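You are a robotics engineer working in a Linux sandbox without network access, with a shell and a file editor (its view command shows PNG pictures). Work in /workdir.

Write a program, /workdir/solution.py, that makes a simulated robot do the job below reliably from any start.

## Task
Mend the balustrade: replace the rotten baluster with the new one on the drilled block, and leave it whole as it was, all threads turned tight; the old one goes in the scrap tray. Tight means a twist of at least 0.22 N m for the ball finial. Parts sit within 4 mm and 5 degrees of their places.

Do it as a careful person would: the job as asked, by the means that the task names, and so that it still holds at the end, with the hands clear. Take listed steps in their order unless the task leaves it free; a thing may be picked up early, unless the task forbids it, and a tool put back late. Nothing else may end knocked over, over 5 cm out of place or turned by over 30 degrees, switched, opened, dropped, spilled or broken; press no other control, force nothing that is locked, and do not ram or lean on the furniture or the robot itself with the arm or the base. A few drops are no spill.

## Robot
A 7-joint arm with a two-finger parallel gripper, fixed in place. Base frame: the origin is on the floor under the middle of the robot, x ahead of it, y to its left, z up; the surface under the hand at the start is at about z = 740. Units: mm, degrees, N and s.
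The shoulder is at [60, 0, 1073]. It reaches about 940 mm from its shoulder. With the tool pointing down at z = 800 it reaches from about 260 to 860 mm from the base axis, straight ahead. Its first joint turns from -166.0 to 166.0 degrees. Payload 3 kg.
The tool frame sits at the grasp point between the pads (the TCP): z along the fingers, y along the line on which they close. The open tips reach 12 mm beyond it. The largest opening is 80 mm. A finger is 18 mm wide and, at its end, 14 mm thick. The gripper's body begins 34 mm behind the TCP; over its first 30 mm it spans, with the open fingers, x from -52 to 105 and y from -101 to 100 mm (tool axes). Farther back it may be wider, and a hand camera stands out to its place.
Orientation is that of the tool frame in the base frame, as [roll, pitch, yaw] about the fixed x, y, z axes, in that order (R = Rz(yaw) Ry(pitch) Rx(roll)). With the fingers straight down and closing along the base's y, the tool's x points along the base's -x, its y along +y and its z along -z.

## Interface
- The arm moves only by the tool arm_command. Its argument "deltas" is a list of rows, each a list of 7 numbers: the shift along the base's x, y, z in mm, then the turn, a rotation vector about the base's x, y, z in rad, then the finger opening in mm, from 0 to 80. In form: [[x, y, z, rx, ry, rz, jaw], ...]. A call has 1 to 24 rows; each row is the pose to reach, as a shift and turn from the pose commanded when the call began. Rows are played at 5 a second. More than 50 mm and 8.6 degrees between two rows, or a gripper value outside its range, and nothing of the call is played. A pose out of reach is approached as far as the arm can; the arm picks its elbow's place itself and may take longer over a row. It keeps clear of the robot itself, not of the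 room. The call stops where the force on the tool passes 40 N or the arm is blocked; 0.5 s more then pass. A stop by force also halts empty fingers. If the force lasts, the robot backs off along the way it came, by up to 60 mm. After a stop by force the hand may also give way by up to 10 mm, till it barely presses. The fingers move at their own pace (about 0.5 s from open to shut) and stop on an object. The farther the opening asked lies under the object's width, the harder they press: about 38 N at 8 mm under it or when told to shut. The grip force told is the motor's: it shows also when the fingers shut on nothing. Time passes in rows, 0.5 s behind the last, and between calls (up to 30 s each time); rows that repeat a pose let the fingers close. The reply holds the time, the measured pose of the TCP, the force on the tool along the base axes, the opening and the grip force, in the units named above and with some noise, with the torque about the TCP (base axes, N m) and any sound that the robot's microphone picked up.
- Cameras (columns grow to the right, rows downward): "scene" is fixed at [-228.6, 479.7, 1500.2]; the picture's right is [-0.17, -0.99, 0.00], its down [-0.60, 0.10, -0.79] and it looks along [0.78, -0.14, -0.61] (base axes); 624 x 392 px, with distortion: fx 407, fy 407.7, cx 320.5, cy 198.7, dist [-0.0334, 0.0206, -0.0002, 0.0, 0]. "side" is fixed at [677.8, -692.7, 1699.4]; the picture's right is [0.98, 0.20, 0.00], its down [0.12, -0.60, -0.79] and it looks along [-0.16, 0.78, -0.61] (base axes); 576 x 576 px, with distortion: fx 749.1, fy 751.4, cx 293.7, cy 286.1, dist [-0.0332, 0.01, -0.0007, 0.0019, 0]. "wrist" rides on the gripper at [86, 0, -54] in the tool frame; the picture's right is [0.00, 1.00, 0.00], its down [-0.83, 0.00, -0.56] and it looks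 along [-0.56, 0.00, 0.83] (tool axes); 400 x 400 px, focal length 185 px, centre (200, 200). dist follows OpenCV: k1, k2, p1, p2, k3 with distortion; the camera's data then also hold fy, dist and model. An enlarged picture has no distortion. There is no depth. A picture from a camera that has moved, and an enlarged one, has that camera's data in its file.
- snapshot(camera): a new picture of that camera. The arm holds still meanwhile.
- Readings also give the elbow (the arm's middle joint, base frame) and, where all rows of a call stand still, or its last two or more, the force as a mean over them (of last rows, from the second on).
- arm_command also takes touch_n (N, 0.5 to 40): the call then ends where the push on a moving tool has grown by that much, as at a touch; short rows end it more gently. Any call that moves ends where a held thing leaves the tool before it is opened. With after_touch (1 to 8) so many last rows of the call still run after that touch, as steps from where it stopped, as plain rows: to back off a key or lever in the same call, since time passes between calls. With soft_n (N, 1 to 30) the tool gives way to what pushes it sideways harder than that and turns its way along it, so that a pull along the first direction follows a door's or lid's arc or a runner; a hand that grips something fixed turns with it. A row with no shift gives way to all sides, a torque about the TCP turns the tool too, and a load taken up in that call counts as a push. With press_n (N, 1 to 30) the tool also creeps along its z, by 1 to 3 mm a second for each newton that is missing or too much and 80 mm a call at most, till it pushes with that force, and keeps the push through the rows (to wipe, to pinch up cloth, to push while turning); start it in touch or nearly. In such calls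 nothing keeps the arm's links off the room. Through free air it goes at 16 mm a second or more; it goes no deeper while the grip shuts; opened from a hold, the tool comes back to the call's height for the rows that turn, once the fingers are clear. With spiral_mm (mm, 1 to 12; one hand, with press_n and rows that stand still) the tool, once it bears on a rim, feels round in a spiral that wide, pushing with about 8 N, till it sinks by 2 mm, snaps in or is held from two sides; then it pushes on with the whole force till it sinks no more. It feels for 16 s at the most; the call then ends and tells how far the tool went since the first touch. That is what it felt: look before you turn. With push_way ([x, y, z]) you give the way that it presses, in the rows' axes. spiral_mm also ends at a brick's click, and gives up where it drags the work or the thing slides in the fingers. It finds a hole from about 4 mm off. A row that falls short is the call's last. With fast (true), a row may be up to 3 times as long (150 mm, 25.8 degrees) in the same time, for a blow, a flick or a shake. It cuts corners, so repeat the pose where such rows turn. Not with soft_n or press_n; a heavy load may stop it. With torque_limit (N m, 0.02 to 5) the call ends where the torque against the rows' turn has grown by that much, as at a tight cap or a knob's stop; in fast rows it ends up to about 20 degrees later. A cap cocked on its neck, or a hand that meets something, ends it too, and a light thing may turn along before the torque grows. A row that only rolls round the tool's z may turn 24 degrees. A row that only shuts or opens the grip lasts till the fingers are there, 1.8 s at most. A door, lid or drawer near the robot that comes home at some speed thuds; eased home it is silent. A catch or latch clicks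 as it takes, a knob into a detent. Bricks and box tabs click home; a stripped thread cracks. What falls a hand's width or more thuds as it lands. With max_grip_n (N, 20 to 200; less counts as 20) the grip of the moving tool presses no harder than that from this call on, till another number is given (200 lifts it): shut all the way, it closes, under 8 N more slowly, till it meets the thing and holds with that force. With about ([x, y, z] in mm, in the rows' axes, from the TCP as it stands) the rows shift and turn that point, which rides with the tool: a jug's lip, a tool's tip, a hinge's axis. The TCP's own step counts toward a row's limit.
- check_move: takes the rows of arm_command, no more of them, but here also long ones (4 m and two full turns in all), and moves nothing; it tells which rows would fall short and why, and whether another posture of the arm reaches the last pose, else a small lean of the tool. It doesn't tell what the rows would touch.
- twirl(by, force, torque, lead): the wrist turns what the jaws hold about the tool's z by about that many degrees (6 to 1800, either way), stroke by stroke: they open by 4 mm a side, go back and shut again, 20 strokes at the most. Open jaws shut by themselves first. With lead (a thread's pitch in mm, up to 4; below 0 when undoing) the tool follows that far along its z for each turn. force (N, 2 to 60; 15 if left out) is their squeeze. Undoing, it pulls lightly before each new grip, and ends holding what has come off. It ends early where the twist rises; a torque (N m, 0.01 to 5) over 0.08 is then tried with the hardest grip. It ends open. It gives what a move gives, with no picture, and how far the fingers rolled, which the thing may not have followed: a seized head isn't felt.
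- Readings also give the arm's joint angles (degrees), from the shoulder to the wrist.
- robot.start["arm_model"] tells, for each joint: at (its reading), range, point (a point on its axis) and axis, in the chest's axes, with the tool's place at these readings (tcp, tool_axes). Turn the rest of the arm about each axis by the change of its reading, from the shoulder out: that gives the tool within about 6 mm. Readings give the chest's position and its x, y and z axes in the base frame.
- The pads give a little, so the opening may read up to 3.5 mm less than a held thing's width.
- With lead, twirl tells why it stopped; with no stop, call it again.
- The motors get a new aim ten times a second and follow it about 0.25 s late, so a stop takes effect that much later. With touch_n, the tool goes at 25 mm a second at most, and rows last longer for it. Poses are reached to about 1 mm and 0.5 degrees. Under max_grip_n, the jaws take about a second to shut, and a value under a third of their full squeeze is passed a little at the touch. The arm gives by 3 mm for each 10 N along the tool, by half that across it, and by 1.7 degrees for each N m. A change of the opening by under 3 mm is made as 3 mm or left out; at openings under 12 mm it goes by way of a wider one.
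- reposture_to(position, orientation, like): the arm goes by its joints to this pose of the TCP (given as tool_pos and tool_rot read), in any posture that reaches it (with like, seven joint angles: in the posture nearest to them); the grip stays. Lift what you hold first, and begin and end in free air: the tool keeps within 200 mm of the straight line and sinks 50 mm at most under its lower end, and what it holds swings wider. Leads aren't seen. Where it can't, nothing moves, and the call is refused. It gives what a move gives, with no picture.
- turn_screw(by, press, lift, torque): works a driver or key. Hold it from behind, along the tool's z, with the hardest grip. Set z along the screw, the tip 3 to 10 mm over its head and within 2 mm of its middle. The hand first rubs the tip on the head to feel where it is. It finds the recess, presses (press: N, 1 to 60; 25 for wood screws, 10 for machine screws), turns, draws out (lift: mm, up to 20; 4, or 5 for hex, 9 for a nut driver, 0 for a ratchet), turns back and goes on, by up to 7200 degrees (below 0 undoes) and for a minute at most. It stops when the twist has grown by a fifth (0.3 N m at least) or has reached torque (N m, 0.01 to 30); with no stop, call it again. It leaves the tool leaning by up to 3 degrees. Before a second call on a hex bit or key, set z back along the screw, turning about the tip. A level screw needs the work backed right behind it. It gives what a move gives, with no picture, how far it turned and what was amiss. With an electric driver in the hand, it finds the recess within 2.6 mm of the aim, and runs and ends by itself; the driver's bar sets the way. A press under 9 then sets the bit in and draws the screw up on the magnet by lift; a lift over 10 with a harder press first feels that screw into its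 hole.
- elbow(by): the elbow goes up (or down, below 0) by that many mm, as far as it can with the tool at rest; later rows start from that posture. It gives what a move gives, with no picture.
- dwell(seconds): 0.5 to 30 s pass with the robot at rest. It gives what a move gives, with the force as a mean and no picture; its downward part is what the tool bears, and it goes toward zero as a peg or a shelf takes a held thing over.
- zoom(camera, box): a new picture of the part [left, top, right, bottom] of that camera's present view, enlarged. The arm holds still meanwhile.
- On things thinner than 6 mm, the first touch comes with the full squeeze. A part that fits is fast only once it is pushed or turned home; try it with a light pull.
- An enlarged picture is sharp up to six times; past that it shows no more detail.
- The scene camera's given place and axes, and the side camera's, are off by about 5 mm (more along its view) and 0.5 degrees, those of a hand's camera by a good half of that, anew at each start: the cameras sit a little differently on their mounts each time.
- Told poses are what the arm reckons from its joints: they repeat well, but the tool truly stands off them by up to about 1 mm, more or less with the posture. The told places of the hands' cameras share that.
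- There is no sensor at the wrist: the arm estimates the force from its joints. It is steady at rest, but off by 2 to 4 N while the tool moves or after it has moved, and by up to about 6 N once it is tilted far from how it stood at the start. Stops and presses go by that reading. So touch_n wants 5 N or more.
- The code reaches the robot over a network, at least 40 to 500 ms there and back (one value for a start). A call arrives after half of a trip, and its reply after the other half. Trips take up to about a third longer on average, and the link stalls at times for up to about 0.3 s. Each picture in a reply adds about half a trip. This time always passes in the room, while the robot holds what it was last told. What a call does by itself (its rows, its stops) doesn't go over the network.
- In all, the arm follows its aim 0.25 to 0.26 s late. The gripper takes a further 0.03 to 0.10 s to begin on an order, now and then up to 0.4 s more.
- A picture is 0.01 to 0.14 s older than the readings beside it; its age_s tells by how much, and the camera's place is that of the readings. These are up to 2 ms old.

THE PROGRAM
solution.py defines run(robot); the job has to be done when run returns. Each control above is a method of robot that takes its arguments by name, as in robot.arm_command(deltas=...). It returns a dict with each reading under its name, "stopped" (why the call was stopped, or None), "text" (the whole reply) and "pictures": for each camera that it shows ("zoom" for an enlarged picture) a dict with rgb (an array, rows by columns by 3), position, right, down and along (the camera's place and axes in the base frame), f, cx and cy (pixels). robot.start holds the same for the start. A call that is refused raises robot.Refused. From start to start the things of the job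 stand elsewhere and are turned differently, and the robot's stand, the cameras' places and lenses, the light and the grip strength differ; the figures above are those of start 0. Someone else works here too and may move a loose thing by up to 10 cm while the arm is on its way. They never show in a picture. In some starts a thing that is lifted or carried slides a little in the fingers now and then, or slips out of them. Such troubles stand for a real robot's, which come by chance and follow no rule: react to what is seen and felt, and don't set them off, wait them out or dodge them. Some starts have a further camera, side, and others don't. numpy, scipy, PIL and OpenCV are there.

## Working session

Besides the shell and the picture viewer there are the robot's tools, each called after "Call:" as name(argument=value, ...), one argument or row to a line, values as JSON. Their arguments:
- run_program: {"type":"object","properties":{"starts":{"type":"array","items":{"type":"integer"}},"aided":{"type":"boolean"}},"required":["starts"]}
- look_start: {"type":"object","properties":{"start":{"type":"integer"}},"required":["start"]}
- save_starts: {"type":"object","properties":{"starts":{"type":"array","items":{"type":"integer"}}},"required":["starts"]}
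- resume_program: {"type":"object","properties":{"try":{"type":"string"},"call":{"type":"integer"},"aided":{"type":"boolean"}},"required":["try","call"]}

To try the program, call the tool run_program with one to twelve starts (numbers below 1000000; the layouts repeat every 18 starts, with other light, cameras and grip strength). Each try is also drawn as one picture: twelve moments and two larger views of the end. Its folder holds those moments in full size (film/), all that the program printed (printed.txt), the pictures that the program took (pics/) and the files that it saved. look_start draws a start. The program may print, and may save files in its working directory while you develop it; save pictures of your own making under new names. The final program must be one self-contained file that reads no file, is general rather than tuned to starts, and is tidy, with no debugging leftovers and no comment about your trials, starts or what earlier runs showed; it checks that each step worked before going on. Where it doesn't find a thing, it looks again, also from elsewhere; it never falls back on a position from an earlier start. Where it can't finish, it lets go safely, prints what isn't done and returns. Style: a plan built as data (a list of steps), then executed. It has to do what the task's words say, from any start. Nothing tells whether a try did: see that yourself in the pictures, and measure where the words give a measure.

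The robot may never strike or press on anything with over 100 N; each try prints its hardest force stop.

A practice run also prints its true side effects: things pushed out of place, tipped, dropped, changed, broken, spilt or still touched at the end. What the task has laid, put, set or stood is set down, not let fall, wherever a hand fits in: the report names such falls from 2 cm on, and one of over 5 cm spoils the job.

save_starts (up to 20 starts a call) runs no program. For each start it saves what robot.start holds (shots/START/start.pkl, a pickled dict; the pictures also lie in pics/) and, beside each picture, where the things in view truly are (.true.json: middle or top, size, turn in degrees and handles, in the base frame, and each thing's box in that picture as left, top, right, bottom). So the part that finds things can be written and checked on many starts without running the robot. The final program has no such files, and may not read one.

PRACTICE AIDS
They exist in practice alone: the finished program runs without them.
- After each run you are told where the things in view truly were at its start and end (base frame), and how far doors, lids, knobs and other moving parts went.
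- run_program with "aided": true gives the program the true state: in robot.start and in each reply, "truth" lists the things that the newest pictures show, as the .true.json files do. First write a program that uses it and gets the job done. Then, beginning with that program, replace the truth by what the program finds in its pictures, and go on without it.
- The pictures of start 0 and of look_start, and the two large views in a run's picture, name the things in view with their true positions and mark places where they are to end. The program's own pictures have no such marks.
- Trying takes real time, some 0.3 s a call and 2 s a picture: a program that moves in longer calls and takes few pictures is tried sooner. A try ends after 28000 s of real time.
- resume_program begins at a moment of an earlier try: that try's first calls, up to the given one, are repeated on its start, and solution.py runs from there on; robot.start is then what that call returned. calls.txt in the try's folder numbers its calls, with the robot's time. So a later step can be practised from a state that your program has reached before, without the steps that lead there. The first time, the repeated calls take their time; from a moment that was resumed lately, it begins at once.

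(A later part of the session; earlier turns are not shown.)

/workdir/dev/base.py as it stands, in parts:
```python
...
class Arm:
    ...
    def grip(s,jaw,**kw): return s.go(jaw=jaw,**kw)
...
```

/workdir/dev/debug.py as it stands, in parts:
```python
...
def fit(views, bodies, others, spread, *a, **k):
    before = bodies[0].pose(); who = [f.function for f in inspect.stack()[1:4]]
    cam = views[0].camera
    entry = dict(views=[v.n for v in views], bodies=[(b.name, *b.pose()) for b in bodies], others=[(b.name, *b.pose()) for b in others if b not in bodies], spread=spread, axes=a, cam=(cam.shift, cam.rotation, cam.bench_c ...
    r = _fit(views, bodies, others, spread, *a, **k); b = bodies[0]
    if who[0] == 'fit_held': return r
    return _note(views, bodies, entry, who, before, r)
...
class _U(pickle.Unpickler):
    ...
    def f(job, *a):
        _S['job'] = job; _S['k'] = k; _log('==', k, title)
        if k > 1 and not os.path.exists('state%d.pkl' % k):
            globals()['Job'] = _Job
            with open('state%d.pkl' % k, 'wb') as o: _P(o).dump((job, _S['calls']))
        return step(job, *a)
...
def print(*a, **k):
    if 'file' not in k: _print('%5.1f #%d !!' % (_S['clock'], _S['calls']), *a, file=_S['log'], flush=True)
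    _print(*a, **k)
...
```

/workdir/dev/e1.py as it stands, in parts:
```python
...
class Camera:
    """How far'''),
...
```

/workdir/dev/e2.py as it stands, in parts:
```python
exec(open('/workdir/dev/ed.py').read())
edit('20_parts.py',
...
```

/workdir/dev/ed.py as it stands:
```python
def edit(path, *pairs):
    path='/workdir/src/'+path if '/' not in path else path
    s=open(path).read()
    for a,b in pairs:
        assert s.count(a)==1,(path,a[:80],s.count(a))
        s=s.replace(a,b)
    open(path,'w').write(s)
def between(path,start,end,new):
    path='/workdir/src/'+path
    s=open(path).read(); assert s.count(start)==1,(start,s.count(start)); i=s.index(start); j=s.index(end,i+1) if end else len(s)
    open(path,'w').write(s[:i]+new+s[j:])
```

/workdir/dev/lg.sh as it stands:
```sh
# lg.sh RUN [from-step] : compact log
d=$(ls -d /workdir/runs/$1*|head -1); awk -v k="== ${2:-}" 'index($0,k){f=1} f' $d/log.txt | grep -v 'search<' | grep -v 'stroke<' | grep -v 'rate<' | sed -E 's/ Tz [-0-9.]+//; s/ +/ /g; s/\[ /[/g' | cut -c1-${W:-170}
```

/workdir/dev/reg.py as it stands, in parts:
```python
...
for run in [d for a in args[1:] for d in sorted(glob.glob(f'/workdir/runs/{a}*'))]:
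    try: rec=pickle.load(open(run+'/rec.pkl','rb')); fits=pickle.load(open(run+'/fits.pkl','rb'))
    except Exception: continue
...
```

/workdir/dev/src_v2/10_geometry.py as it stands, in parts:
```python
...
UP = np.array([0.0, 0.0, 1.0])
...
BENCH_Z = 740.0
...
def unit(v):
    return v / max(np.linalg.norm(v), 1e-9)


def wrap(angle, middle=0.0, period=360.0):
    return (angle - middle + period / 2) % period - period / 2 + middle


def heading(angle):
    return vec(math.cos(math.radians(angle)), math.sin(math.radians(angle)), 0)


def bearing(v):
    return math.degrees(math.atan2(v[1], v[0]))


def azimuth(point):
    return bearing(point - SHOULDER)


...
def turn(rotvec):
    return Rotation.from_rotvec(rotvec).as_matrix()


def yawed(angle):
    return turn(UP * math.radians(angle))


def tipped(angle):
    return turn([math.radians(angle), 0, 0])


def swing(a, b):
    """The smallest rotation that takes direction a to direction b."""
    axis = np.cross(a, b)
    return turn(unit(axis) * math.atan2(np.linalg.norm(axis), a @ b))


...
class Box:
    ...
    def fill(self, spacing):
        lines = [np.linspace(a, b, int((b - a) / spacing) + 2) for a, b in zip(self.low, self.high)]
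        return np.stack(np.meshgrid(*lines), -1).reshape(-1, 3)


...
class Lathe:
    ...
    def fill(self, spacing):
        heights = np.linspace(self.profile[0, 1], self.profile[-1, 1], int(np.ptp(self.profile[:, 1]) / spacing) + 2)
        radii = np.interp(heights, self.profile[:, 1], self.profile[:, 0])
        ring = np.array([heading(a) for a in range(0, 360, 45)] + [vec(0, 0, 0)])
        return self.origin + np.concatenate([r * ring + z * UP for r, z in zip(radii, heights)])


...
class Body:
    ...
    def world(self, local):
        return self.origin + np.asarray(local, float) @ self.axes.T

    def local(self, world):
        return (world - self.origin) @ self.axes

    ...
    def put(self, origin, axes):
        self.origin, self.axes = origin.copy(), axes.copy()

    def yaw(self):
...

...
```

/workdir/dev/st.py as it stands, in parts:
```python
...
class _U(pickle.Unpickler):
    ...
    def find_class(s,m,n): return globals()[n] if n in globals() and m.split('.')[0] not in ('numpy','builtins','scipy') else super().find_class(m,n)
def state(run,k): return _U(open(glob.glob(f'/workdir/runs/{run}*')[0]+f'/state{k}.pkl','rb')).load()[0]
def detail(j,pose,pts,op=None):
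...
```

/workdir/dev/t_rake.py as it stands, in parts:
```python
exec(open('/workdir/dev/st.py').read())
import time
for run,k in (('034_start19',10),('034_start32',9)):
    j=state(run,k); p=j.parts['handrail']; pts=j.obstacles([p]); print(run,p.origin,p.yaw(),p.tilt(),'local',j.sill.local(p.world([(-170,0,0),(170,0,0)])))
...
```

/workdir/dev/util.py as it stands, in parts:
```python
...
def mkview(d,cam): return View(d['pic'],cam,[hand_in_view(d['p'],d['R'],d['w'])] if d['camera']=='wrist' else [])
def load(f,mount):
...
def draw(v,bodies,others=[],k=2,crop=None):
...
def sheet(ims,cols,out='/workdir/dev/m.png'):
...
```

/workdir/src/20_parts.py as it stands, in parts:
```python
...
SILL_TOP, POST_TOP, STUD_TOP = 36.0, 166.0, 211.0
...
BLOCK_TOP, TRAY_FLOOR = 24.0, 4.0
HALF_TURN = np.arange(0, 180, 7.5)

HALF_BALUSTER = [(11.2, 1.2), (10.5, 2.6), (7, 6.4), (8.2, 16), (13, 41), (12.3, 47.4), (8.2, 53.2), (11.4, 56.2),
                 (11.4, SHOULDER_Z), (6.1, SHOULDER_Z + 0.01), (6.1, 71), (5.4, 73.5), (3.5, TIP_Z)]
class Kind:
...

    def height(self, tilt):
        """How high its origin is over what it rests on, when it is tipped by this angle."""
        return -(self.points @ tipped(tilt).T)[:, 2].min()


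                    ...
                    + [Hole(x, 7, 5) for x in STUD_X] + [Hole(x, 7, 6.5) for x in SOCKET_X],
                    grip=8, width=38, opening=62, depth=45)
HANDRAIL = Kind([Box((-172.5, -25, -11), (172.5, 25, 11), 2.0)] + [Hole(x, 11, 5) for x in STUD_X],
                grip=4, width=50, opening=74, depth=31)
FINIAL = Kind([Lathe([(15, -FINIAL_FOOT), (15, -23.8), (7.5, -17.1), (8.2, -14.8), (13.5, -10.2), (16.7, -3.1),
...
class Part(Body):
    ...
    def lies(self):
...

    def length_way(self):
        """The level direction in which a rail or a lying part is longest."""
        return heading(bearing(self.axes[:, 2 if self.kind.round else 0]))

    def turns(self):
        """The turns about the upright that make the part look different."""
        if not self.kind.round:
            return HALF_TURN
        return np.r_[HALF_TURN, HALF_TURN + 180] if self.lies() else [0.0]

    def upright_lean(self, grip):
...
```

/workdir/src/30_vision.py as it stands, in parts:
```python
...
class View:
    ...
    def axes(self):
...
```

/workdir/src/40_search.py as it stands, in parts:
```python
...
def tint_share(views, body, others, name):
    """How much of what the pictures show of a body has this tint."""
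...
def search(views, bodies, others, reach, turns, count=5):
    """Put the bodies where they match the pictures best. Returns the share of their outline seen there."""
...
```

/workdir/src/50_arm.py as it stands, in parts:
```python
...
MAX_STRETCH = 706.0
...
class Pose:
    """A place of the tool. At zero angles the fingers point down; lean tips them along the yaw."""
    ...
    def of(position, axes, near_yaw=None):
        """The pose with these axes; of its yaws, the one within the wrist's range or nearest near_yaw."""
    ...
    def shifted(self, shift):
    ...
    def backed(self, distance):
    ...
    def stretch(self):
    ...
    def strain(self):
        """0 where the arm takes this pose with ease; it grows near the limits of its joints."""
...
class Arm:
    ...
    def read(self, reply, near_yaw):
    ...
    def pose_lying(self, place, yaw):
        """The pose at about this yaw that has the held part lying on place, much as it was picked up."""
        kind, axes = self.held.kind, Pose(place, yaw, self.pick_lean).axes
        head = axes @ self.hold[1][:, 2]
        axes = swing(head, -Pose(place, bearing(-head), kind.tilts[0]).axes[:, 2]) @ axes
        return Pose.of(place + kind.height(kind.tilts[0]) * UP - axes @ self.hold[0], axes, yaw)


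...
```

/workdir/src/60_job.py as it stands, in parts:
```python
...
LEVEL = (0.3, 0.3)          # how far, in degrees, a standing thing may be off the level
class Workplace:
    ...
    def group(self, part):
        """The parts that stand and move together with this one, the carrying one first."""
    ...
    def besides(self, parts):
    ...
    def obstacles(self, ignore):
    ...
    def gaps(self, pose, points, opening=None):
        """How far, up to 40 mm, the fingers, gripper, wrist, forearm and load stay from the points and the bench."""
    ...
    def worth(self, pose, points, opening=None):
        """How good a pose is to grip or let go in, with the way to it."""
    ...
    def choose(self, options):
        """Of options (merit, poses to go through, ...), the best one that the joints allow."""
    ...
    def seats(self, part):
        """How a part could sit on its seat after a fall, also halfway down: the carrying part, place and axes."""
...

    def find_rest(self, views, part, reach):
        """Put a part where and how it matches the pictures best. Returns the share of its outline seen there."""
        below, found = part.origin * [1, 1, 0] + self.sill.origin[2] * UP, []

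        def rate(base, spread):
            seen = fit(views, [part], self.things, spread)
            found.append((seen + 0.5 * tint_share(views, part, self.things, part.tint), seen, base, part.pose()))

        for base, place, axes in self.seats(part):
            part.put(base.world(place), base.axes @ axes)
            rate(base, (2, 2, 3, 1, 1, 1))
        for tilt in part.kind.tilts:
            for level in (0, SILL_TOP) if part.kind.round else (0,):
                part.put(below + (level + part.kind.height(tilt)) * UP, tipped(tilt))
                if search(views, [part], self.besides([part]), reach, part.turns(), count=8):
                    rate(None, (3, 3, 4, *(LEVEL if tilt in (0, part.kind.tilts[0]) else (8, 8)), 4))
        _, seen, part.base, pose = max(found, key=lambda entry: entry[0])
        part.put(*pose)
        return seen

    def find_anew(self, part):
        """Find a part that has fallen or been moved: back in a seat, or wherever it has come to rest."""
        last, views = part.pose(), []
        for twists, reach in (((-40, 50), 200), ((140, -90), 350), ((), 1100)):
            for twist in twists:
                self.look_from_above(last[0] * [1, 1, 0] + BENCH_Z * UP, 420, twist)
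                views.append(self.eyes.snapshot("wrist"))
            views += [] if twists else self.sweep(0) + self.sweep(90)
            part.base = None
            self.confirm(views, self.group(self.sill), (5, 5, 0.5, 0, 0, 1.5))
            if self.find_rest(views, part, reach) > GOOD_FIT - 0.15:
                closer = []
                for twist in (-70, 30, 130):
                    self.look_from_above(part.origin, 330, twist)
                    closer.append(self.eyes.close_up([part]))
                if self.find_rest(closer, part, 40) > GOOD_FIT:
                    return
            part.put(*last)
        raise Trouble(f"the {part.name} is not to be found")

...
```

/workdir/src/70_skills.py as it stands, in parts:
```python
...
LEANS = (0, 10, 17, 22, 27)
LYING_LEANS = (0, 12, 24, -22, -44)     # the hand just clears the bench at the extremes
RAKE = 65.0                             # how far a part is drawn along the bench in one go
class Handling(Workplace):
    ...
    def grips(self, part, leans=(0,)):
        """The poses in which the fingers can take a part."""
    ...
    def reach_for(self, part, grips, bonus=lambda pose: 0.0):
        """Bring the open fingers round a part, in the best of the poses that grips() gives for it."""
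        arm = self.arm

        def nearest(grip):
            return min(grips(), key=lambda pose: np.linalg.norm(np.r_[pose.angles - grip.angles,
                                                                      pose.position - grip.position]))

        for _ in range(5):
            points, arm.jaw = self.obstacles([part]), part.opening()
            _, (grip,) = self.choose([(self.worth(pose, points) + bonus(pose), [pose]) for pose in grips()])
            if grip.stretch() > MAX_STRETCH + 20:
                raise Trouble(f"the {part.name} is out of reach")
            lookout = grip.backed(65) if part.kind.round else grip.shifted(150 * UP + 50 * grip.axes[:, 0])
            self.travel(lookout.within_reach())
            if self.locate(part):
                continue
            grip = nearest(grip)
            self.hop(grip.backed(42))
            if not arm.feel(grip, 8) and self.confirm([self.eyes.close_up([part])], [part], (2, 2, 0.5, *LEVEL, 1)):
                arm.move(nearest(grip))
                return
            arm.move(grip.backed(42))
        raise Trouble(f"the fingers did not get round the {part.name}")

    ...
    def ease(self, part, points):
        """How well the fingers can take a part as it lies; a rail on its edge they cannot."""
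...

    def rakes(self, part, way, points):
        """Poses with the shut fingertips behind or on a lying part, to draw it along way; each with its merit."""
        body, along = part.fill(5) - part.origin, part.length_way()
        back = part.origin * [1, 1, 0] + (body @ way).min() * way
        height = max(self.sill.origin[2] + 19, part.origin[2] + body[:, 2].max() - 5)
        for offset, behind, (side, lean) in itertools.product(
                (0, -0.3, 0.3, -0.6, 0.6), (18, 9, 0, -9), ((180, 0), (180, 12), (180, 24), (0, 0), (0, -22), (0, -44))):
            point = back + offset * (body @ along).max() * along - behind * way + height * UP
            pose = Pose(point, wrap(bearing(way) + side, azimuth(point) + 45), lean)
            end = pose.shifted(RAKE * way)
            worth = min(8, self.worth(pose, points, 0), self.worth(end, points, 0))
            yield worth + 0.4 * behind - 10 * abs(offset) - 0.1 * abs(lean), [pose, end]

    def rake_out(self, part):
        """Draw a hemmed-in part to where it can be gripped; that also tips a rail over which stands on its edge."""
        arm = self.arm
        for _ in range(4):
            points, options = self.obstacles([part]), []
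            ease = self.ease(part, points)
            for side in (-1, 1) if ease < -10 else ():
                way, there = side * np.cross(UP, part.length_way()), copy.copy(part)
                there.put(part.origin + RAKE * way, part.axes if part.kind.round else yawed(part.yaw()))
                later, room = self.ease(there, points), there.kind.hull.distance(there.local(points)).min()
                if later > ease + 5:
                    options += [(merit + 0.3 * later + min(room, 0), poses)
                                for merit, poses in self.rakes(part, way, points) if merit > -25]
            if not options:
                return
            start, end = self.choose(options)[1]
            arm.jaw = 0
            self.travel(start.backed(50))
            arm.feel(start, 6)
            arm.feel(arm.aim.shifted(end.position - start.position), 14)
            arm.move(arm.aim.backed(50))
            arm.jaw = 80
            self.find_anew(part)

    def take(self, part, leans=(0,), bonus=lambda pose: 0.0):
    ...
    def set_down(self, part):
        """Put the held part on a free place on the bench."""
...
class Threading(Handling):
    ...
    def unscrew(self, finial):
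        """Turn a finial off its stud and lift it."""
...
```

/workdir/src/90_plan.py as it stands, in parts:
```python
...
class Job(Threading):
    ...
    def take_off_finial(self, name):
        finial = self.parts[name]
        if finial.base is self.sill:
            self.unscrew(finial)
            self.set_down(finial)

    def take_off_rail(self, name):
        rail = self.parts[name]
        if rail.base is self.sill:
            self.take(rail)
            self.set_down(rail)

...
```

Call:
run_program(
  starts=[38,39,40,41,42,43],
  aided=true,
)

```text
start 38: the program ran to its end; ended at 600 s after 250 calls; force stops 0; side effects: grille finial on the floor; picture: runs/039_start38/film.png
truly, at the start (base frame, mm): balustrade sill middle [727.0, 185.0, 846.0], turned -24.0 degrees; baluster middle [653.0, 217.0, 841.0], turned -24.0 degrees; baluster middle [599.0, 42.0, 829.0], turned -67.0 degrees; baluster middle [752.0, 174.0, 841.0], turned -24.0 degrees; baluster middle [801.0, 152.0, 841.0], turned -24.0 degrees; drilled rail middle [727.0, 185.0, 913.0], turned -24.0 degrees; handrail middle [727.0, 185.0, 931.0], turned -24.0 degrees; ball finial middle [603.0, 239.0, 965.0], turned -24.0 degrees; ball finial middle [851.0, 131.0, 965.0], turned -24.0 degrees; rotten baluster middle [702.0, 196.0, 841.0], turned -24.0 degrees
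truly, at the end (base frame, mm): balustrade sill middle [728.0, 183.0, 846.0], turned -23.0 degrees; baluster middle [654.0, 215.0, 841.0], turned -23.0 degrees; baluster middle [599.0, 42.0, 829.0], turned -67.0 degrees; baluster middle [753.0, 173.0, 841.0], turned -23.0 degrees; baluster middle [803.0, 152.0, 841.0], turned -23.0 degrees; drilled rail middle [728.0, 183.0, 913.0], turned -23.0 degrees; handrail middle [728.0, 183.0, 931.0], turned -23.0 degrees; ball finial middle [604.0, 237.0, 965.0], turned -23.0 degrees; ball finial middle [294.0, -140.0, 16.0], turned 28.0 degrees; rotten baluster middle [703.0, 194.0, 841.0], turned -23.0 degrees; scrap tray top [359.0, 430.0, 744.0], turned -45.0 degrees
unscrew the first finial: dropped first finial at [ 760. -170.  824.]
unscrew the first finial: the first finial is not to be found
unscrew the first finial: the first finial is not to be found
unscrew the first finial: the first finial is not to be found
Not done: unscrew the first finial; unscrew the second finial; lift the handrail off; lift the drilled rail off; find the rotten baluster; lay the rotten baluster in the tray; put the new baluster in; put the drilled rail back; put the handrail back; screw the second finial tight; screw the first finial tight; check the balustrade; stand clear

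start 39: the program ran to its end; ended at 708 s after 289 calls; force stops 0; side effects: none; picture: runs/039_start39/film.png
truly, at the start (base frame, mm): balustrade sill middle [467.0, 552.0, 846.0], turned -32.0 degrees; baluster middle [398.0, 595.0, 841.0], turned -32.0 degrees; baluster middle [246.0, 514.0, 829.0], turned -65.0 degrees; baluster middle [489.0, 538.0, 841.0], turned -32.0 degrees; baluster middle [535.0, 509.0, 841.0], turned -32.0 degrees; drilled rail middle [467.0, 552.0, 913.0], turned -32.0 degrees; handrail middle [467.0, 552.0, 931.0], turned -32.0 degrees; ball finial middle [352.0, 623.0, 965.0], turned -32.0 degrees; ball finial middle [581.0, 480.0, 965.0], turned -32.0 degrees; rotten baluster middle [444.0, 566.0, 841.0], turned -32.0 degrees; scrap tray top [79.0, 720.0, 744.0], turned 138.0 degrees; drilled block middle [246.0, 514.0, 752.0], turned -65.0 degrees
truly, at the end (base frame, mm): balustrade sill middle [466.0, 553.0, 846.0], turned -32.0 degrees; baluster middle [398.0, 596.0, 841.0], turned -31.0 degrees; baluster middle [246.0, 514.0, 829.0], turned -65.0 degrees; baluster middle [490.0, 539.0, 841.0], turned -32.0 degrees; baluster middle [536.0, 511.0, 841.0], turned -32.0 degrees; drilled rail middle [467.0, 554.0, 913.0], turned -32.0 degrees; handrail middle [389.0, 453.0, 853.0], turned -137.0 degrees; ball finial middle [298.0, 645.0, 763.0], turned 45.0 degrees; ball finial middle [339.0, 270.0, 763.0], turned 21.0 degrees; rotten baluster middle [444.0, 568.0, 841.0], turned -31.0 degrees; scrap tray top [79.0, 720.0, 744.0], turned 138.0 degrees
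unscrew the first finial: dropped first finial at [339. 270. 844.]
unscrew the second finial: dropped second finial at [ 298.  644. 1053.]
lift the handrail off: dropped handrail at [ 423.  432. 1041.]
lift the handrail off: the handrail is not to be found
lift the handrail off: the handrail is not to be found
lift the handrail off: the handrail is not to be found
Not done: lift the handrail off; lift the drilled rail off; find the rotten baluster; lay the rotten baluster in the tray; put the new baluster in; put the drilled rail back; put the handrail back; screw the second finial tight; screw the first finial tight; check the balustrade; stand clear

start 40: the program ran to its end; ended at 758 s after 377 calls; force stops 0; side effects: none; picture: runs/039_start40/film.png
truly, at the start (base frame, mm): balustrade sill middle [582.0, -368.0, 846.0], turned -81.0 degrees; baluster middle [570.0, -288.0, 841.0], turned -81.0 degrees; baluster middle [380.0, -298.0, 829.0], turned -53.0 degrees; baluster middle [586.0, -395.0, 841.0], turned -81.0 degrees; baluster middle [594.0, -448.0, 841.0], turned -81.0 degrees; drilled rail middle [582.0, -368.0, 913.0], turned -81.0 degrees; handrail middle [582.0, -368.0, 931.0], turned -81.0 degrees; ball finial middle [562.0, -235.0, 965.0], turned -81.0 degrees; ball finial middle [602.0, -502.0, 965.0], turned -81.0 degrees; rotten baluster middle [578.0, -342.0, 841.0], turned -81.0 degrees; scrap tray top [458.0, 150.0, 744.0], turned -90.0 degrees
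truly, at the end (base frame, mm): balustrade sill middle [583.0, -370.0, 846.0], turned -81.0 degrees; baluster middle [570.0, -290.0, 841.0], turned -80.0 degrees; baluster middle [579.0, -343.0, 841.0], turned 59.0 degrees; baluster middle [587.0, -397.0, 841.0], turned -81.0 degrees; baluster middle [596.0, -450.0, 841.0], turned -81.0 degrees; drilled rail middle [582.0, -370.0, 913.0], turned -81.0 degrees; handrail middle [655.0, -365.0, 866.0], turned -117.0 degrees; ball finial middle [319.0, -510.0, 763.0], turned -156.0 degrees; ball finial middle [479.0, 291.0, 763.0], turned 49.0 degrees; rotten baluster middle [460.0, 151.0, 757.0], turned -90.0 degrees; scrap tray top [458.0, 150.0, 744.0], turned -90.0 degrees
put the handrail back: dropped handrail at [ 594. -368.  995.]
put the handrail back: the fingers did not get round the handrail
put the handrail back: the fingers did not get hold of the handrail
put the handrail back: the handrail is not to be found
Not done: put the handrail back; screw the second finial tight; screw the first finial tight; check the balustrade; stand clear

start 41: the program ran to its end; ended at 1242 s after 569 calls; force stops 0; side effects: none; picture: runs/039_start41/film.png
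truly, at the start (base frame, mm): balustrade sill middle [584.0, 348.0, 846.0], turned -28.0 degrees; baluster middle [512.0, 386.0, 841.0], turned -28.0 degrees; baluster middle [409.0, 222.0, 829.0], turned -10.0 degrees; baluster middle [607.0, 336.0, 841.0], turned -28.0 degrees; baluster middle [655.0, 310.0, 841.0], turned -28.0 degrees; drilled rail middle [584.0, 348.0, 913.0], turned -28.0 degrees; handrail middle [584.0, 348.0, 931.0], turned -28.0 degrees; ball finial middle [464.0, 412.0, 965.0], turned -28.0 degrees; ball finial middle [703.0, 285.0, 965.0], turned -28.0 degrees; rotten baluster middle [560.0, 361.0, 841.0], turned -28.0 degrees; scrap tray top [41.0, 677.0, 744.0], turned -45.0 degrees; drilled block middle [409.0, 222.0, 752.0], turned -10.0 degrees
truly, at the end (base frame, mm): balustrade sill middle [582.0, 345.0, 846.0], turned -28.0 degrees; baluster middle [510.0, 383.0, 841.0], turned -29.0 degrees; baluster middle [558.0, 358.0, 841.0], turned 86.0 degrees; baluster middle [606.0, 332.0, 841.0], turned -28.0 degrees; baluster middle [653.0, 307.0, 841.0], turned -28.0 degrees; drilled rail middle [582.0, 345.0, 913.0], turned -28.0 degrees; handrail middle [582.0, 346.0, 931.0], turned 152.0 degrees; ball finial middle [462.0, 408.0, 965.0], turned -58.0 degrees; ball finial middle [701.0, 282.0, 965.0], turned -158.0 degrees; rotten baluster middle [43.0, 678.0, 757.0], turned -44.0 degrees; scrap tray top [41.0, 677.0, 744.0], turned -45.0 degrees; drilled block middle [409.0, 222.0, 752.0], turned -10.0 degrees
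unscrew the first finial: dropped first finial at [ 629.  352. 1054.]
lift the handrail off: dropped handrail at [180. 590. 925.]
lay the rotten baluster in the tray: dropped rotten baluster at [ 529.  383. 1156.]
put the new baluster in: dropped new baluster at [ 558.  358. 1098.]
screw the second finial tight: dropped second finial at [ 356.  406. 1054.]
screw the first finial tight: dropped first finial at [202. 356. 889.]
The balustrade is mended.

start 42: the program ran to its end; ended at 744 s after 380 calls; force stops 0; side effects: grille rotten was dropped, not set down; picture: runs/039_start42/film.png
truly, at the start (base frame, mm): balustrade sill middle [692.0, 330.0, 846.0], turned -16.0 degrees; baluster middle [614.0, 352.0, 841.0], turned -16.0 degrees; baluster middle [505.0, 138.0, 829.0], turned -71.0 degrees; baluster middle [718.0, 322.0, 841.0], turned -16.0 degrees; baluster middle [770.0, 307.0, 841.0], turned -16.0 degrees; drilled rail middle [692.0, 330.0, 913.0], turned -16.0 degrees; handrail middle [692.0, 330.0, 931.0], turned -16.0 degrees; ball finial middle [563.0, 367.0, 965.0], turned -16.0 degrees; ball finial middle [822.0, 293.0, 965.0], turned -16.0 degrees; rotten baluster middle [666.0, 337.0, 841.0], turned -16.0 degrees; scrap tray top [253.0, 536.0, 744.0], turned -45.0 degrees
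truly, at the end (base frame, mm): balustrade sill middle [685.0, 329.0, 846.0], turned -16.0 degrees; baluster middle [607.0, 352.0, 841.0], turned -23.0 degrees; baluster middle [505.0, 138.0, 829.0], turned -71.0 degrees; baluster middle [711.0, 321.0, 841.0], turned -16.0 degrees; baluster middle [763.0, 306.0, 841.0], turned -17.0 degrees; drilled rail middle [720.0, 11.0, 747.0], turned 1.0 degrees; handrail middle [399.0, 289.0, 751.0], turned -19.0 degrees; ball finial middle [715.0, 635.0, 756.0], turned -115.0 degrees; ball finial middle [803.0, 110.0, 763.0], turned -140.0 degrees; rotten baluster middle [638.0, 468.0, 753.0], turned 154.0 degrees; scrap tray top [253.0, 536.0, 744.0], turned -45.0 degrees
unscrew the first finial: dropped first finial at [ 803.  110. 1056.]
unscrew the second finial: dropped second finial at [ 589.  347. 1209.]
lift the handrail off: dropped handrail at [400. 290. 810.]
lay the rotten baluster in the tray: dropped rotten baluster at [ 573.  383. 1160.]
lay the rotten baluster in the tray: the fingers did not get round the rotten baluster
lay the rotten baluster in the tray: the fingers did not get round the rotten baluster
lay the rotten baluster in the tray: the fingers did not get round the rotten baluster
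Not done: lay the rotten baluster in the tray; put the new baluster in; put the drilled rail back; put the handrail back; screw the second finial tight; screw the first finial tight; check the balustrade; stand clear

start 43: the program ran to its end; ended at 1132 s after 498 calls; force stops 0; side effects: none; picture: runs/039_start43/film.png
truly, at the start (base frame, mm): balustrade sill middle [600.0, 488.0, 846.0], turned -70.0 degrees; baluster middle [573.0, 565.0, 841.0], turned -70.0 degrees; baluster middle [358.0, 276.0, 829.0], turned -29.0 degrees; baluster middle [609.0, 463.0, 841.0], turned -70.0 degrees; baluster middle [627.0, 412.0, 841.0], turned -70.0 degrees; drilled rail middle [600.0, 488.0, 913.0], turned -70.0 degrees; handrail middle [600.0, 488.0, 931.0], turned -70.0 degrees; ball finial middle [555.0, 615.0, 965.0], turned -70.0 degrees; ball finial middle [645.0, 361.0, 965.0], turned -70.0 degrees; rotten baluster middle [591.0, 514.0, 841.0], turned -70.0 degrees; scrap tray top [41.0, 677.0, 744.0], turned -45.0 degrees; cramp wedge middle [600.0, 6.0, 752.0], turned 45.0 degrees
truly, at the end (base frame, mm): balustrade sill middle [596.0, 498.0, 846.0], turned -75.0 degrees; baluster middle [574.0, 577.0, 841.0], turned -75.0 degrees; baluster middle [589.0, 525.0, 841.0], turned 60.0 degrees; baluster middle [603.0, 472.0, 841.0], turned -75.0 degrees; baluster middle [617.0, 420.0, 841.0], turned -75.0 degrees; drilled rail middle [596.0, 498.0, 913.0], turned -74.0 degrees; handrail middle [582.0, 497.0, 931.0], turned -142.0 degrees; ball finial middle [261.0, 610.0, 763.0], turned 66.0 degrees; ball finial middle [540.0, 129.0, 763.0], turned -126.0 degrees; rotten baluster middle [35.0, 673.0, 757.0], turned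 135.0 degrees; scrap tray top [41.0, 678.0, 744.0], turned -45.0 degrees
put the new baluster in: dropped new baluster at [ 433.  355. 1153.]
put the new baluster in: the new baluster did not go into its place
put the handrail back: dropped handrail at [ 583.  498. 1055.]
put the handrail back: the handrail is not to be found
put the handrail back: the handrail is not to be found
put the handrail back: the handrail is not to be found
Not done: put the handrail back; screw the second finial tight; screw the first finial tight; check the balustrade; stand clear
```

```bash
cd /workdir; ls runs/039_start39*/film | tail -4; python3 - <<'E'
import cv2,glob,numpy as np,pickle
ims=[]
for r,vs in (('39',(-9,-3)),('40',(-9,-3)),('43',(-9,-3)),('42',(-2,-1))):
    rec=pickle.load(open(glob.glob(f'/workdir/runs/039_start{r}*')[0]+'/rec.pkl','rb'))
    import re
    L=open(glob.glob(f'/workdir/runs/039_start{r}*')[0]+'/log.txt').read()
    L=L[L.rindex('dropped'):] if r!='42' else L[L.rindex('== 7'):]
    n=[int(x) for x in re.findall(r' v(\d+) ',L)][0]
    for k in ((n-1,n) if r!='42' else (n,n+1)):
        im=rec[k]['pic']['rgb'][...,::-1]; im=cv2.resize(np.ascontiguousarray(im),(380,380)); cv2.putText(im,f'{r} v{k}',(3,14),0,.5,(0,255,255),1); ims.append(im)
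cv2.imwrite('/workdir/dev/m.png',np.vstack([np.hstack(ims[:4]),np.hstack(ims[4:])]))
E
W=190 sh dev/lg.sh 039_start42 7 | sed 's/ J .*//' | sed -n 18,36p | cut -c1-160
```

```text
08_345s.png
09_482s.png
10_597s.png
11_708s.png
570.0 #254 fit281 confirm<find_anew v45 sill 4 0.82 [692.7 326.8 739.7] yaw 164.8 tilt 0.1 d [1.2 -0.7 0.2] true [691.0, 328.0, 846.0] -15.0 0
579.4 #255 hop<travel<look_from_above 19 [580. 506.5 1069.9] F [1.2 -0.1 -0.1] w 49.3
583.2 #257 hop<travel<look_from_above 13 [618.7 391. 1070.2] F [0.4 0.5 -0.2] w 49.3
587.0 #259 hop<travel<look_from_above 13 [710. 437.2 1069.7] F [1.3 -0.6 1.1] w 49.3
587.0 #260 == 7 lay the rotten baluster in the tray
603.3 #262 hop<travel<reach_for 24 [623.8 418.2 882.4] F [0.7 0.9 0.1] w 42.3
604.8 #263 hop<travel<reach_for 4 [623.5 417.7 822.4] F [1. -0.6 -1. ] w 42.3
604.8 #264 fit425 confirm<locate v49 rotten baluster 1 0.93 [645.6 465.5 752.1] yaw -25.9 tilt 89.8 d [-0.3 1.4 0.9] true [645.0, 465.0, 753.0] 154.0 90
606.5 #265 hop<reach_for<take 2 [623.7 419.7 800.7] F [1.7 0.3 0.1] w 42.3
608.3 #266 reach_for<take<scrap 9 {'touch_n': 8} [627.6 424.1 793.2] F [-0.7 -0.2 0.2] w 42.3 stopped in row 4: the arm was blocked (hand on something outside);
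609.7 #267 reach_for<take<scrap 8 {'touch_n': 8} [630.2 427.1 794. ] F [-0.2 0.1 -0.3] w 42.3 stopped in row 3: the arm was blocked (hand on something outside);
611.2 #268 reach_for<take<scrap 8 {'touch_n': 8} [631.4 428.4 794.6] F [-0.9 -0.7 -0.6] w 42.3 stopped in row 3: the arm was blocked (hand on something outside)
612.2 #269 move<reach_for<take 1 [623.1 419. 799.7] F [2.2 1. -0.7] w 42.3 the wrist leant on something, up to 7 N
613.8 #271 hop<travel<reach_for 2 [622.9 419.2 822.2] F [1. -0.2 -1.1] w 42.3
613.8 #272 fit426 confirm<locate v50 rotten baluster 1 0.91 [645.5 465.3 752.4] yaw -26.0 tilt 89.8 d [-0.1 -0.2 0.3] true [645.0, 465.0, 753.0] 154.0 90
615.4 #273 hop<reach_for<take 2 [622.6 418.8 800.1] F [-0.2 0. 1.5] w 42.3
617.2 #274 reach_for<take<scrap 9 {'touch_n': 8} [625.8 422.7 793. ] F [1.8 -1.2 0.5] w 42.3 stopped in row 4: the arm was blocked (hand on something outside); 
618.6 #275 reach_for<take<scrap 8 {'touch_n': 8} [629. 426.8 793.3] F [1.6 -0.5 -0.8] w 42.3 stopped in row 3: the arm was blocked (hand on something outside); 
620.1 #276 reach_for<take<scrap 8 {'touch_n': 8} [630.2 428.8 794.1] F [0.9 -0.3 -1.6] w 42.3 stopped in row 3: the arm was blocked (hand on something outside);
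```

View /workdir/dev/m.png

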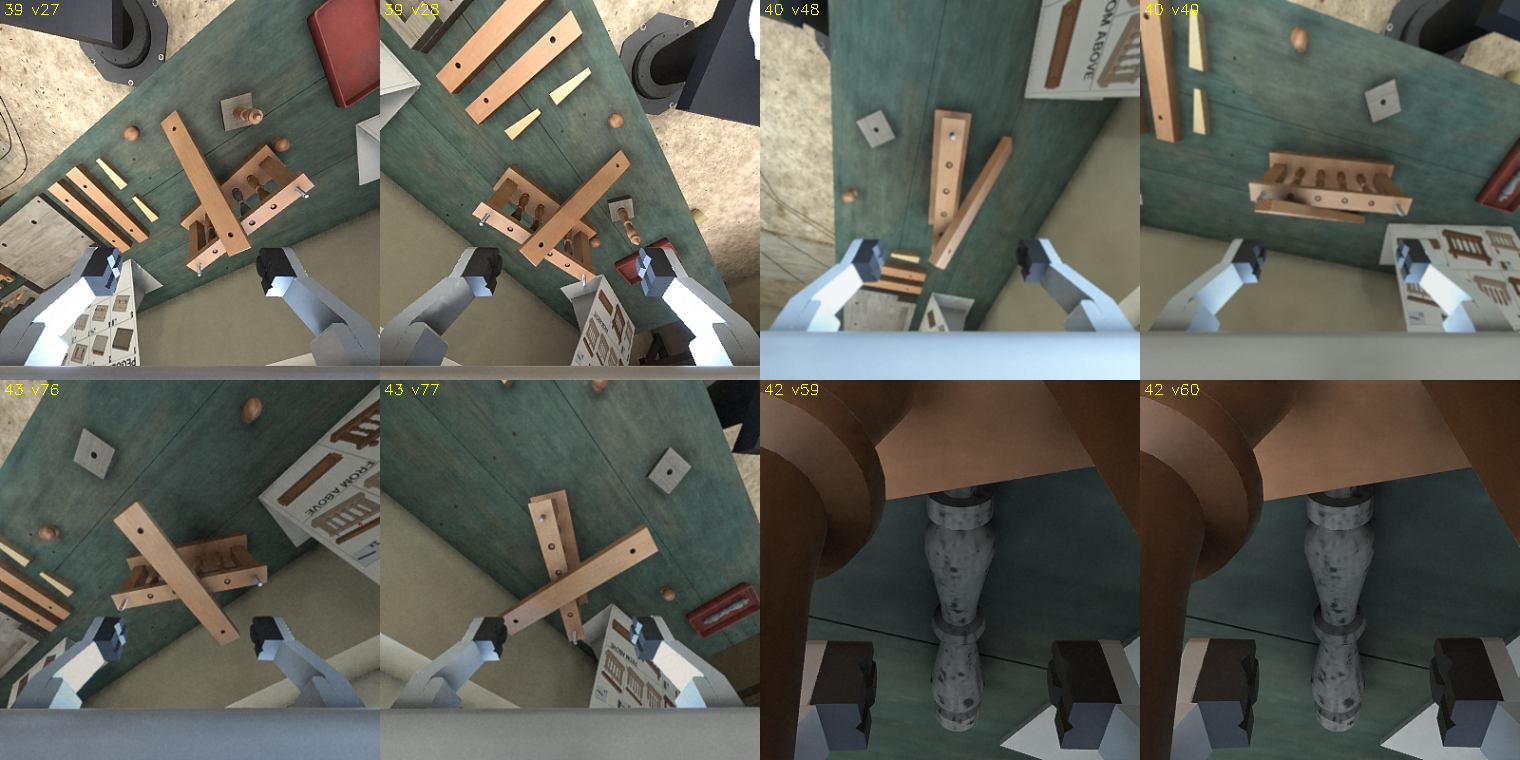

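```bash
cd /workdir && cat > dev/t42.py <<'E'
exec(open('/workdir/dev/st.py').read())
j=state('039_start42',7); j.cloud={}; p=j.parts['rotten baluster']; p.base=None
fits=pickle.load(open(glob.glob('/workdir/runs/039_start42*')[0]+'/fits.pkl','rb'))
p.put(*fits[425]['after'][0]); pts=j.obstacles([p]); j.arm.jaw=42
print(j.sill.local(p.world([(0,0,-77),(0,0,77)])))
R=[]
for end,h,side,lean in itertools.product((1,-1),(51,25,0),(0,180),(0,12,24,-22,-44)):
    g=Pose(p.world(end*h*UP),wrap(bearing(-end*p.axes[:,2])+side,azimuth(p.origin)+45),lean).backed(6.5)
    R.append((j.worth(g,pts),end,h,side,lean,g.strain(),g.stretch(),j.gaps(g,pts),j.gaps(g,j.obstacles([]))[1]))
for r in sorted(R,key=lambda r:-r[0])[:8]: print(*[np.round(x) for x in r])
print([ (round(j.worth(g,pts)),g.angles.round()) for g in j.grips(p)])
E
python3 dev/t42.py; for r in 39 40 43; do grep -A200 'dropped handrail' runs/039_start$r*/log.txt | grep -m1 -o 'handrail.*true.*' | sed 's/.*true//'; done; python3 - <<'E'
import pickle,glob
rec=pickle.load(open(glob.glob('/workdir/runs/039_start40*')[0]+'/rec.pkl','rb'))
print([t for t in rec[49]['truth'] if 'handrail' in t['name'] or 'finial' in t['name']])
E
```

```text
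[[  66.95 -197.3    12.43]
 [  95.52  -45.98   12.99]]
-103.0 -1 25 180 12 0 657.0 [ 29. -23. -34. -24.] -23.0
-116.0 1 25 0 0 0 647.0 [ 36. -17. -39.  -5.] -17.0
-119.0 1 51 0 0 0 624.0 [ 10. -18. -40.  12.] -18.0
-120.0 1 0 0 0 0 669.0 [ 40. -18. -40. -18.] -18.0
-120.0 -1 0 180 0 0 669.0 [ 40. -18. -40. -18.] -18.0
-129.0 -1 51 180 12 0 680.0 [ 18. -35. -43. -29.] -35.0
-151.0 -1 25 180 0 0 691.0 [ 25. -27. -50. -25.] -27.0
-156.0 1 51 0 12 0 591.0 [  5. -44. -52.  18.] -44.0
[(-119, array([64.,  0.,  0.])), (-156, array([64., 12.,  0.])), (-170, array([64., 24.,  0.])), (-200, array([244.,   0.,   0.])), (-249, array([244., -22.,   0.])), (-259, array([244., -44.,   0.])), (-282, array([244.,   0.,   0.])), (-442, array([244.,  12.,   0.])), (-618, array([244.,  24.,   0.])), (-214, array([64.,  0.,  0.])), (-524, array([ 64., -22.,   0.])), (-846, array([ 64., -44.,   0.]))]
 [389.0, 453.0, 853.0] -137.0 143
 [655.0, -365.0, 866.0] -117.0 53
 [582.0, 497.0, 931.0] -142.0 0
[{'name': 'handrail', 'centre': [655.0, -365.0, 866.0], 'size': [345.0, 50.0, 22.0], 'yaw': -117.0, 'tilt': 53, 'foot_top_z': [740.0, 992.0]}, {'name': 'ball finial', 'centre': [319.0, -510.0, 763.0], 'size': [34.0, 34.0, 46.0], 'yaw': -156.0, 'tilt': 0, 'foot_top_z': [740.0, 785.0]}, {'name': 'ball finial', 'centre': [479.0, 291.0, 763.0], 'size': [34.0, 34.0, 46.0], 'yaw': 49.0, 'tilt': 0, 'foot_top_z': [740.0, 785.0]}]
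```

```bash
cd /workdir && grep -n 'tilts\|\.height(\|lies()' src/*.py | cut -c1-170
```

```text
src/20_parts.py:20:    depth: of its seat; tilts: the angles at which it may come to rest after a fall, lying flat first.
src/20_parts.py:23:    def __init__(self, solids, tint="wood", grip=0.0, width=0.0, opening=0.0, depth=0.0, tilts=(90, 0)):
src/20_parts.py:24:        self.solids, self.tint, self.tilts = solids, tint, tilts
src/20_parts.py:40:                grip=51, width=24.5, opening=42, depth=12.5, tilts=(90, 72, 50, 25))
src/20_parts.py:48:              width=33.5, opening=52, depth=2, tilts=(86, 0))
src/20_parts.py:79:        return np.r_[HALF_TURN, HALF_TURN + 180] if self.lies() else [0.0]
src/20_parts.py:92:        return self.kind.opening + 12 * (self.kind is FINIAL and self.lies())
src/50_arm.py:230:        axes = swing(head, -Pose(place, bearing(-head), kind.tilts[0]).axes[:, 2]) @ axes
src/50_arm.py:231:        return Pose.of(place + kind.height(kind.tilts[0]) * UP - axes @ self.hold[0], axes, yaw)
src/60_job.py:149:        found = self.confirm(views, group, (5, 5, 0.5, 0, 0, 10 if part.kind is FINIAL and part.lies() else 1.5))
src/60_job.py:194:        for tilt in part.kind.tilts:
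src/60_job.py:196:                part.put(below + (level + part.kind.height(tilt)) * UP, tipped(tilt))
src/60_job.py:198:                    rate(None, (3, 3, 4, *(LEVEL if tilt in (0, part.kind.tilts[0]) else (8, 8)), 4))
src/70_skills.py:26:        if not part.lies():
src/70_skills.py:96:        if part.lies() and not part.kind.round:
src/70_skills.py:138:        if not part.base and (part.lies() or not part.kind.round):
src/70_skills.py:140:        if part.lies() and not part.kind.round:
src/70_skills.py:163:        return self.arm.pose_for(place + part.kind.height(tilt) * UP, yaw, tilt)
src/70_skills.py:191:            spot = rail.at(place + rail.kind.height(0) * UP, yawed(yaw))
src/70_skills.py:228:                if not part.lies():
src/70_skills.py:426:            if not finial.lies():
src/90_plan.py:74:                          lambda pose: part.lies() and suits_socket(round(part.upright_lean(pose))))
```

```bash
cd /workdir && cat > dev/e3.py <<'E'
exec(open('/workdir/dev/ed.py').read())
edit('10_geometry.py',
('''def tipped(angle):
    return turn([math.radians(angle), 0, 0])
''','''def tipped(angle, slope=0.0):
    """A turn about x by angle, then about y by slope."""
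    return Rotation.from_euler("xy", [angle, slope], degrees=True).as_matrix()
'''))
edit('20_parts.py',
('''    depth: of its seat; tilts: the angles at which it may come to rest after a fall, lying flat first.
''','''    depth: of its seat; rests: how it may come to rest after a fall, as tilt, slope and level over the bench.
    The first rest is the one in which it lies flat.
'''),
('depth=0.0, tilts=(90, 0)):','depth=0.0, rests=()):'),
('self.solids, self.tint, self.tilts = solids, tint, tilts','self.solids, self.tint, self.rests = solids, tint, rests'),
('''    def height(self, tilt):
        """How high its origin is over what it rests on, when it is tipped by this angle."""
        return -(self.points @ tipped(tilt).T)[:, 2].min()
''','''    def height(self, tilt=0.0, slope=0.0):
        """How high its origin is over what it rests on, when it is tipped like this."""
        return -(self.points @ tipped(tilt, slope).T)[:, 2].min()
'''),
('''HALF_TURN = np.arange(0, 180, 7.5)
''','''HALF_TURN = np.arange(0, 180, 7.5)
RAIL_RESTS = [(0, 0, 0), (90, 0, 0), (0, 0, POST_TOP + 14)] + [(0, slope, 0) for slope in range(6, 60, 8)]
'''),
('''depth=12.5, tilts=(90, 72, 50, 25))''','''depth=12.5,
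                rests=[(tilt, 0, level) for tilt in (90, 72, 50, 25) for level in (0, SILL_TOP)])'''),
('opening=62, depth=45)','opening=62, depth=45, rests=RAIL_RESTS)'),
('opening=74, depth=31)','opening=74, depth=31, rests=RAIL_RESTS)'),
('''depth=2, tilts=(86, 0))''','''depth=2,
              rests=[(tilt, 0, level) for tilt in (86, 0) for level in (0, SILL_TOP, POST_TOP + 36)])'''),
('''    def length_way(self):
        """The level direction in which a rail or a lying part is longest."""
        return heading(bearing(self.axes[:, 2 if self.kind.round else 0]))
''','''    def is_on_edge(self):
        return not self.kind.round and abs(self.axes[2, 1]) > 0.5

    def long_axis(self):
        return self.axes[:, 2 if self.kind.round else 0]
'''),
('''        if not self.kind.round:
            return HALF_TURN
        return np.r_[HALF_TURN, HALF_TURN + 180] if self.lies() else [0.0]
''','''        if self.lies() if self.kind.round else abs(self.axes[2, 0]) > 0.05:
            return np.r_[HALF_TURN, HALF_TURN + 180]
        return [0.0] if self.kind.round else HALF_TURN
'''))
edit('50_arm.py',
('''        kind, axes = self.held.kind, Pose(place, yaw, self.pick_lean).axes
        head = axes @ self.hold[1][:, 2]
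        axes = swing(head, -Pose(place, bearing(-head), kind.tilts[0]).axes[:, 2]) @ axes
        return Pose.of(place + kind.height(kind.tilts[0]) * UP - axes @ self.hold[0], axes, yaw)
''','''        kind, axes = self.held.kind, Pose(place, yaw, self.pick_lean).axes
        head, tilt = axes @ self.hold[1][:, 2], kind.rests[0][0]
        axes = swing(head, -Pose(place, bearing(-head), tilt).axes[:, 2]) @ axes
        return Pose.of(place + kind.height(tilt) * UP - axes @ self.hold[0], axes, yaw)
'''))
between('60_job.py','    def find_rest(self','    def find_anew(','''    def find_rest(self, views, part, reach):
        """Put a part where and how it matches the pictures best. Returns the share of its outline seen there."""
        below, found = part.origin * [1, 1, 0] + self.sill.origin[2] * UP, []

        def rate(base, *spreads):
            seen = [fit(views, [part], self.things, spread) for spread in spreads][-1]
            found.append((seen + 0.5 * tint_share(views, part, self.things, part.tint), seen, base, part.pose()))

        for base, place, axes in self.seats(part):
            part.put(base.world(place), base.axes @ axes)
            rate(base, (2, 2, 3, 1, 1, 1))
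        for tilt, slope, level in part.kind.rests:
            part.put(below + (level + part.kind.height(tilt, slope)) * UP, tipped(tilt, slope))
            if not search(views, [part], self.besides([part]), reach, part.turns(), count=8):
                continue
            origin, axes = part.pose()
            if slope or 0 < tilt < 80:      # it leans on something
                for roll in (0, 45, 90, -45) if slope else (0,):
                    part.put(origin, axes @ tipped(roll))
                    rate(None, (8, 8, 10, 6, 6, 4), (3, 3, 3, 4, 4, 2))
            else:
                rate(None, (3, 3, 4, *LEVEL, 4))
        _, seen, part.base, pose = max(found, key=lambda entry: entry[0])
        part.put(*pose)
        return seen

''')
edit('70_skills.py',
('''        if part.lies() and not part.kind.round:
            return -math.inf''','''        if part.is_on_edge():
            return -math.inf'''),
('''        if part.lies() and not part.kind.round:
            raise''','''        if part.is_on_edge():
            raise'''),
('rail.kind.height(0)','rail.kind.height()'),
('''            _, (grip,) = self.choose([(self.worth(pose, points) + bonus(pose), [pose]) for pose in grips()])
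            if grip.stretch() > MAX_STRETCH + 20:
''','''            merit, (grip,) = self.choose([(self.worth(pose, points) + bonus(pose), [pose]) for pose in grips()])
            if merit < -90:
'''))
between('70_skills.py','    def rakes(self','    def rake_out(','''    def rakes(self, part, way, points):
        """Poses with the shut fingertips behind or on a lying part, to draw it along way; each with its merit."""
        body = part.fill(5)
        run = (body - part.origin) @ part.long_axis()
        for offset in (0, -0.3, 0.3, -0.6, 0.6):
            section = body[np.abs(run - offset * run.max()) < 15]
            middle = section.mean(0)
            back = middle * [1, 1, 0] + ((section - middle) @ way).min() * way
            height = max(self.sill.origin[2] + 19, section[:, 2].max() - 5)
            for behind, side, lean in itertools.product((18, 9, 0, -9), (0, 180), LYING_LEANS):
                if lean * heading(side)[0] <= 0:
                    point = back - behind * way + height * UP
                    pose = Pose(point, wrap(bearing(way) + side, azimuth(point) + 45), lean)
                    end = pose.shifted(RAKE * way)
                    worth = min(8, self.worth(pose, points, 0), self.worth(end, points, 0))
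                    yield worth + 0.4 * behind - 10 * abs(offset) - 0.1 * abs(lean), [pose, end]

''')
edit('70_skills.py',
('''                way, there = side * np.cross(UP, part.length_way()), copy.copy(part)
                there.put(part.origin + RAKE * way, part.axes if part.kind.round else yawed(part.yaw()))
''','''                way, there = side * unit(np.cross(UP, part.long_axis())), copy.copy(part)
                there.put(part.origin + RAKE * way, part.axes)
                if not part.kind.round:
                    there.put(there.origin * [1, 1, 0] + (BENCH_Z + part.kind.height()) * UP, yawed(part.yaw()))
'''))
edit('90_plan.py',
('''        if finial.base is self.sill:
            self.unscrew(finial)
            self.set_down(finial)
''','''        if finial.base is self.sill:
            self.unscrew(finial)
        elif finial.origin[2] > BENCH_Z + POST_TOP:     # it has fallen onto the handrail
            self.take(finial, LEANS)
        if finial is self.arm.held:
            self.set_down(finial)
'''),
('''        if rail.base is self.sill:
            self.take(rail)
''','''        if rail.origin[2] > BENCH_Z + SILL_TOP:
            self.take(rail)
'''))
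E
python3 dev/e3.py && cat > dev/t_rest.py <<'E'
exec(open('/workdir/dev/st.py').read())
import time,re
def case(run,k,name,marker):
    d=glob.glob(f'/workdir/runs/{run}*')[0]; rec=pickle.load(open(d+'/rec.pkl','rb')); fits=pickle.load(open(d+'/fits.pkl','rb'))
    L=open(d+'/log.txt').read(); L=L[L.index(marker):]
    n=int(re.search(r'fit(\d+) confirm<find_anew',L)[1]); f=fits[n]; j=state(run,k); j.cloud={}
    c=Camera(); c.shift,c.rotation,c.bench_colour=f['cam']; views=[mkview(rec[v],c) for v in f['views']]
    p=j.parts[name]; p.base=None
    for t,pose in zip(j.group(j.sill),f['after']): t.put(*pose)
    for o in f['others']:
        if o[0] in j.parts: j.parts[o[0]].put(*o[1:])
    t=time.time(); s=j.find_rest(views,p,200)
    tr=[x for x in rec[f['views'][-1]]['truth'] if x['name'].split()[-1]==name.split()[-1] and 'centre' in x]; tr=min(tr,key=lambda x:np.linalg.norm(x['centre']-p.origin))
    print(run,name,'%.2f'%s,p.origin,'yaw %.0f tilt %.0f'%(p.yaw(),p.tilt()),'slope %.0f'%math.degrees(math.asin(p.axes[2,0])),'edge',p.is_on_edge(),p.base and p.base.name,'| true',tr['centre'],tr['yaw'],tr['tilt'],'%.0fs'%(time.time()-t),'ease %.0f'%j.ease(p,j.obstacles([p])),flush=True)
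    return j,p,views
if __name__=='__main__':
  ims=[]
  for a in (('039_start39',4,'handrail','dropped handrail'),('039_start40',10,'handrail','dropped handrail'),('039_start43',10,'handrail','dropped handrail'),('034_start19',4,'handrail','dropped handrail'),('039_start41',4,'handrail','dropped handrail'),('034_start21',4,'handrail','dropped handrail')):
    j,p,v=case(*a); ims.append(draw(v[0],[p],j.things,1))
  sheet(ims,3)
E
python3 dev/t_rest.py
```

```text
039_start39 handrail 0.94 [390.88 455.46 854.19] yaw -137 tilt 37 slope -36 edge False None | true [389.0, 453.0, 853.0] -137.0 143 10s ease -35
039_start40 handrail 0.68 [ 655.62 -363.33  867.89] yaw 63 tilt 52 slope -39 edge False None | true [655.0, -365.0, 866.0] -117.0 53 9s ease -273
039_start43 handrail 0.90 [582.44 498.31 930.04] yaw 38 tilt 0 slope -0 edge False None | true [582.0, 497.0, 931.0] -142.0 0 10s ease 3
034_start19 handrail 0.85 [708.31 272.53 766.1 ] yaw 125 tilt 83 slope -0 edge True None | true [705.0, 270.0, 765.0] -55.0 90 10s ease -inf
039_start41 handrail 0.90 [178.06 588.97 751.89] yaw 29 tilt 14 slope -1 edge False None | true [179.0, 589.0, 751.0] 30.0 0 10s ease 15
034_start21 handrail 0.71 [464.19 547.4  948.96] yaw 149 tilt 5 slope 5 edge False sill | true [464.0, 548.0, 950.0] -31.0 7 9s ease 15
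```

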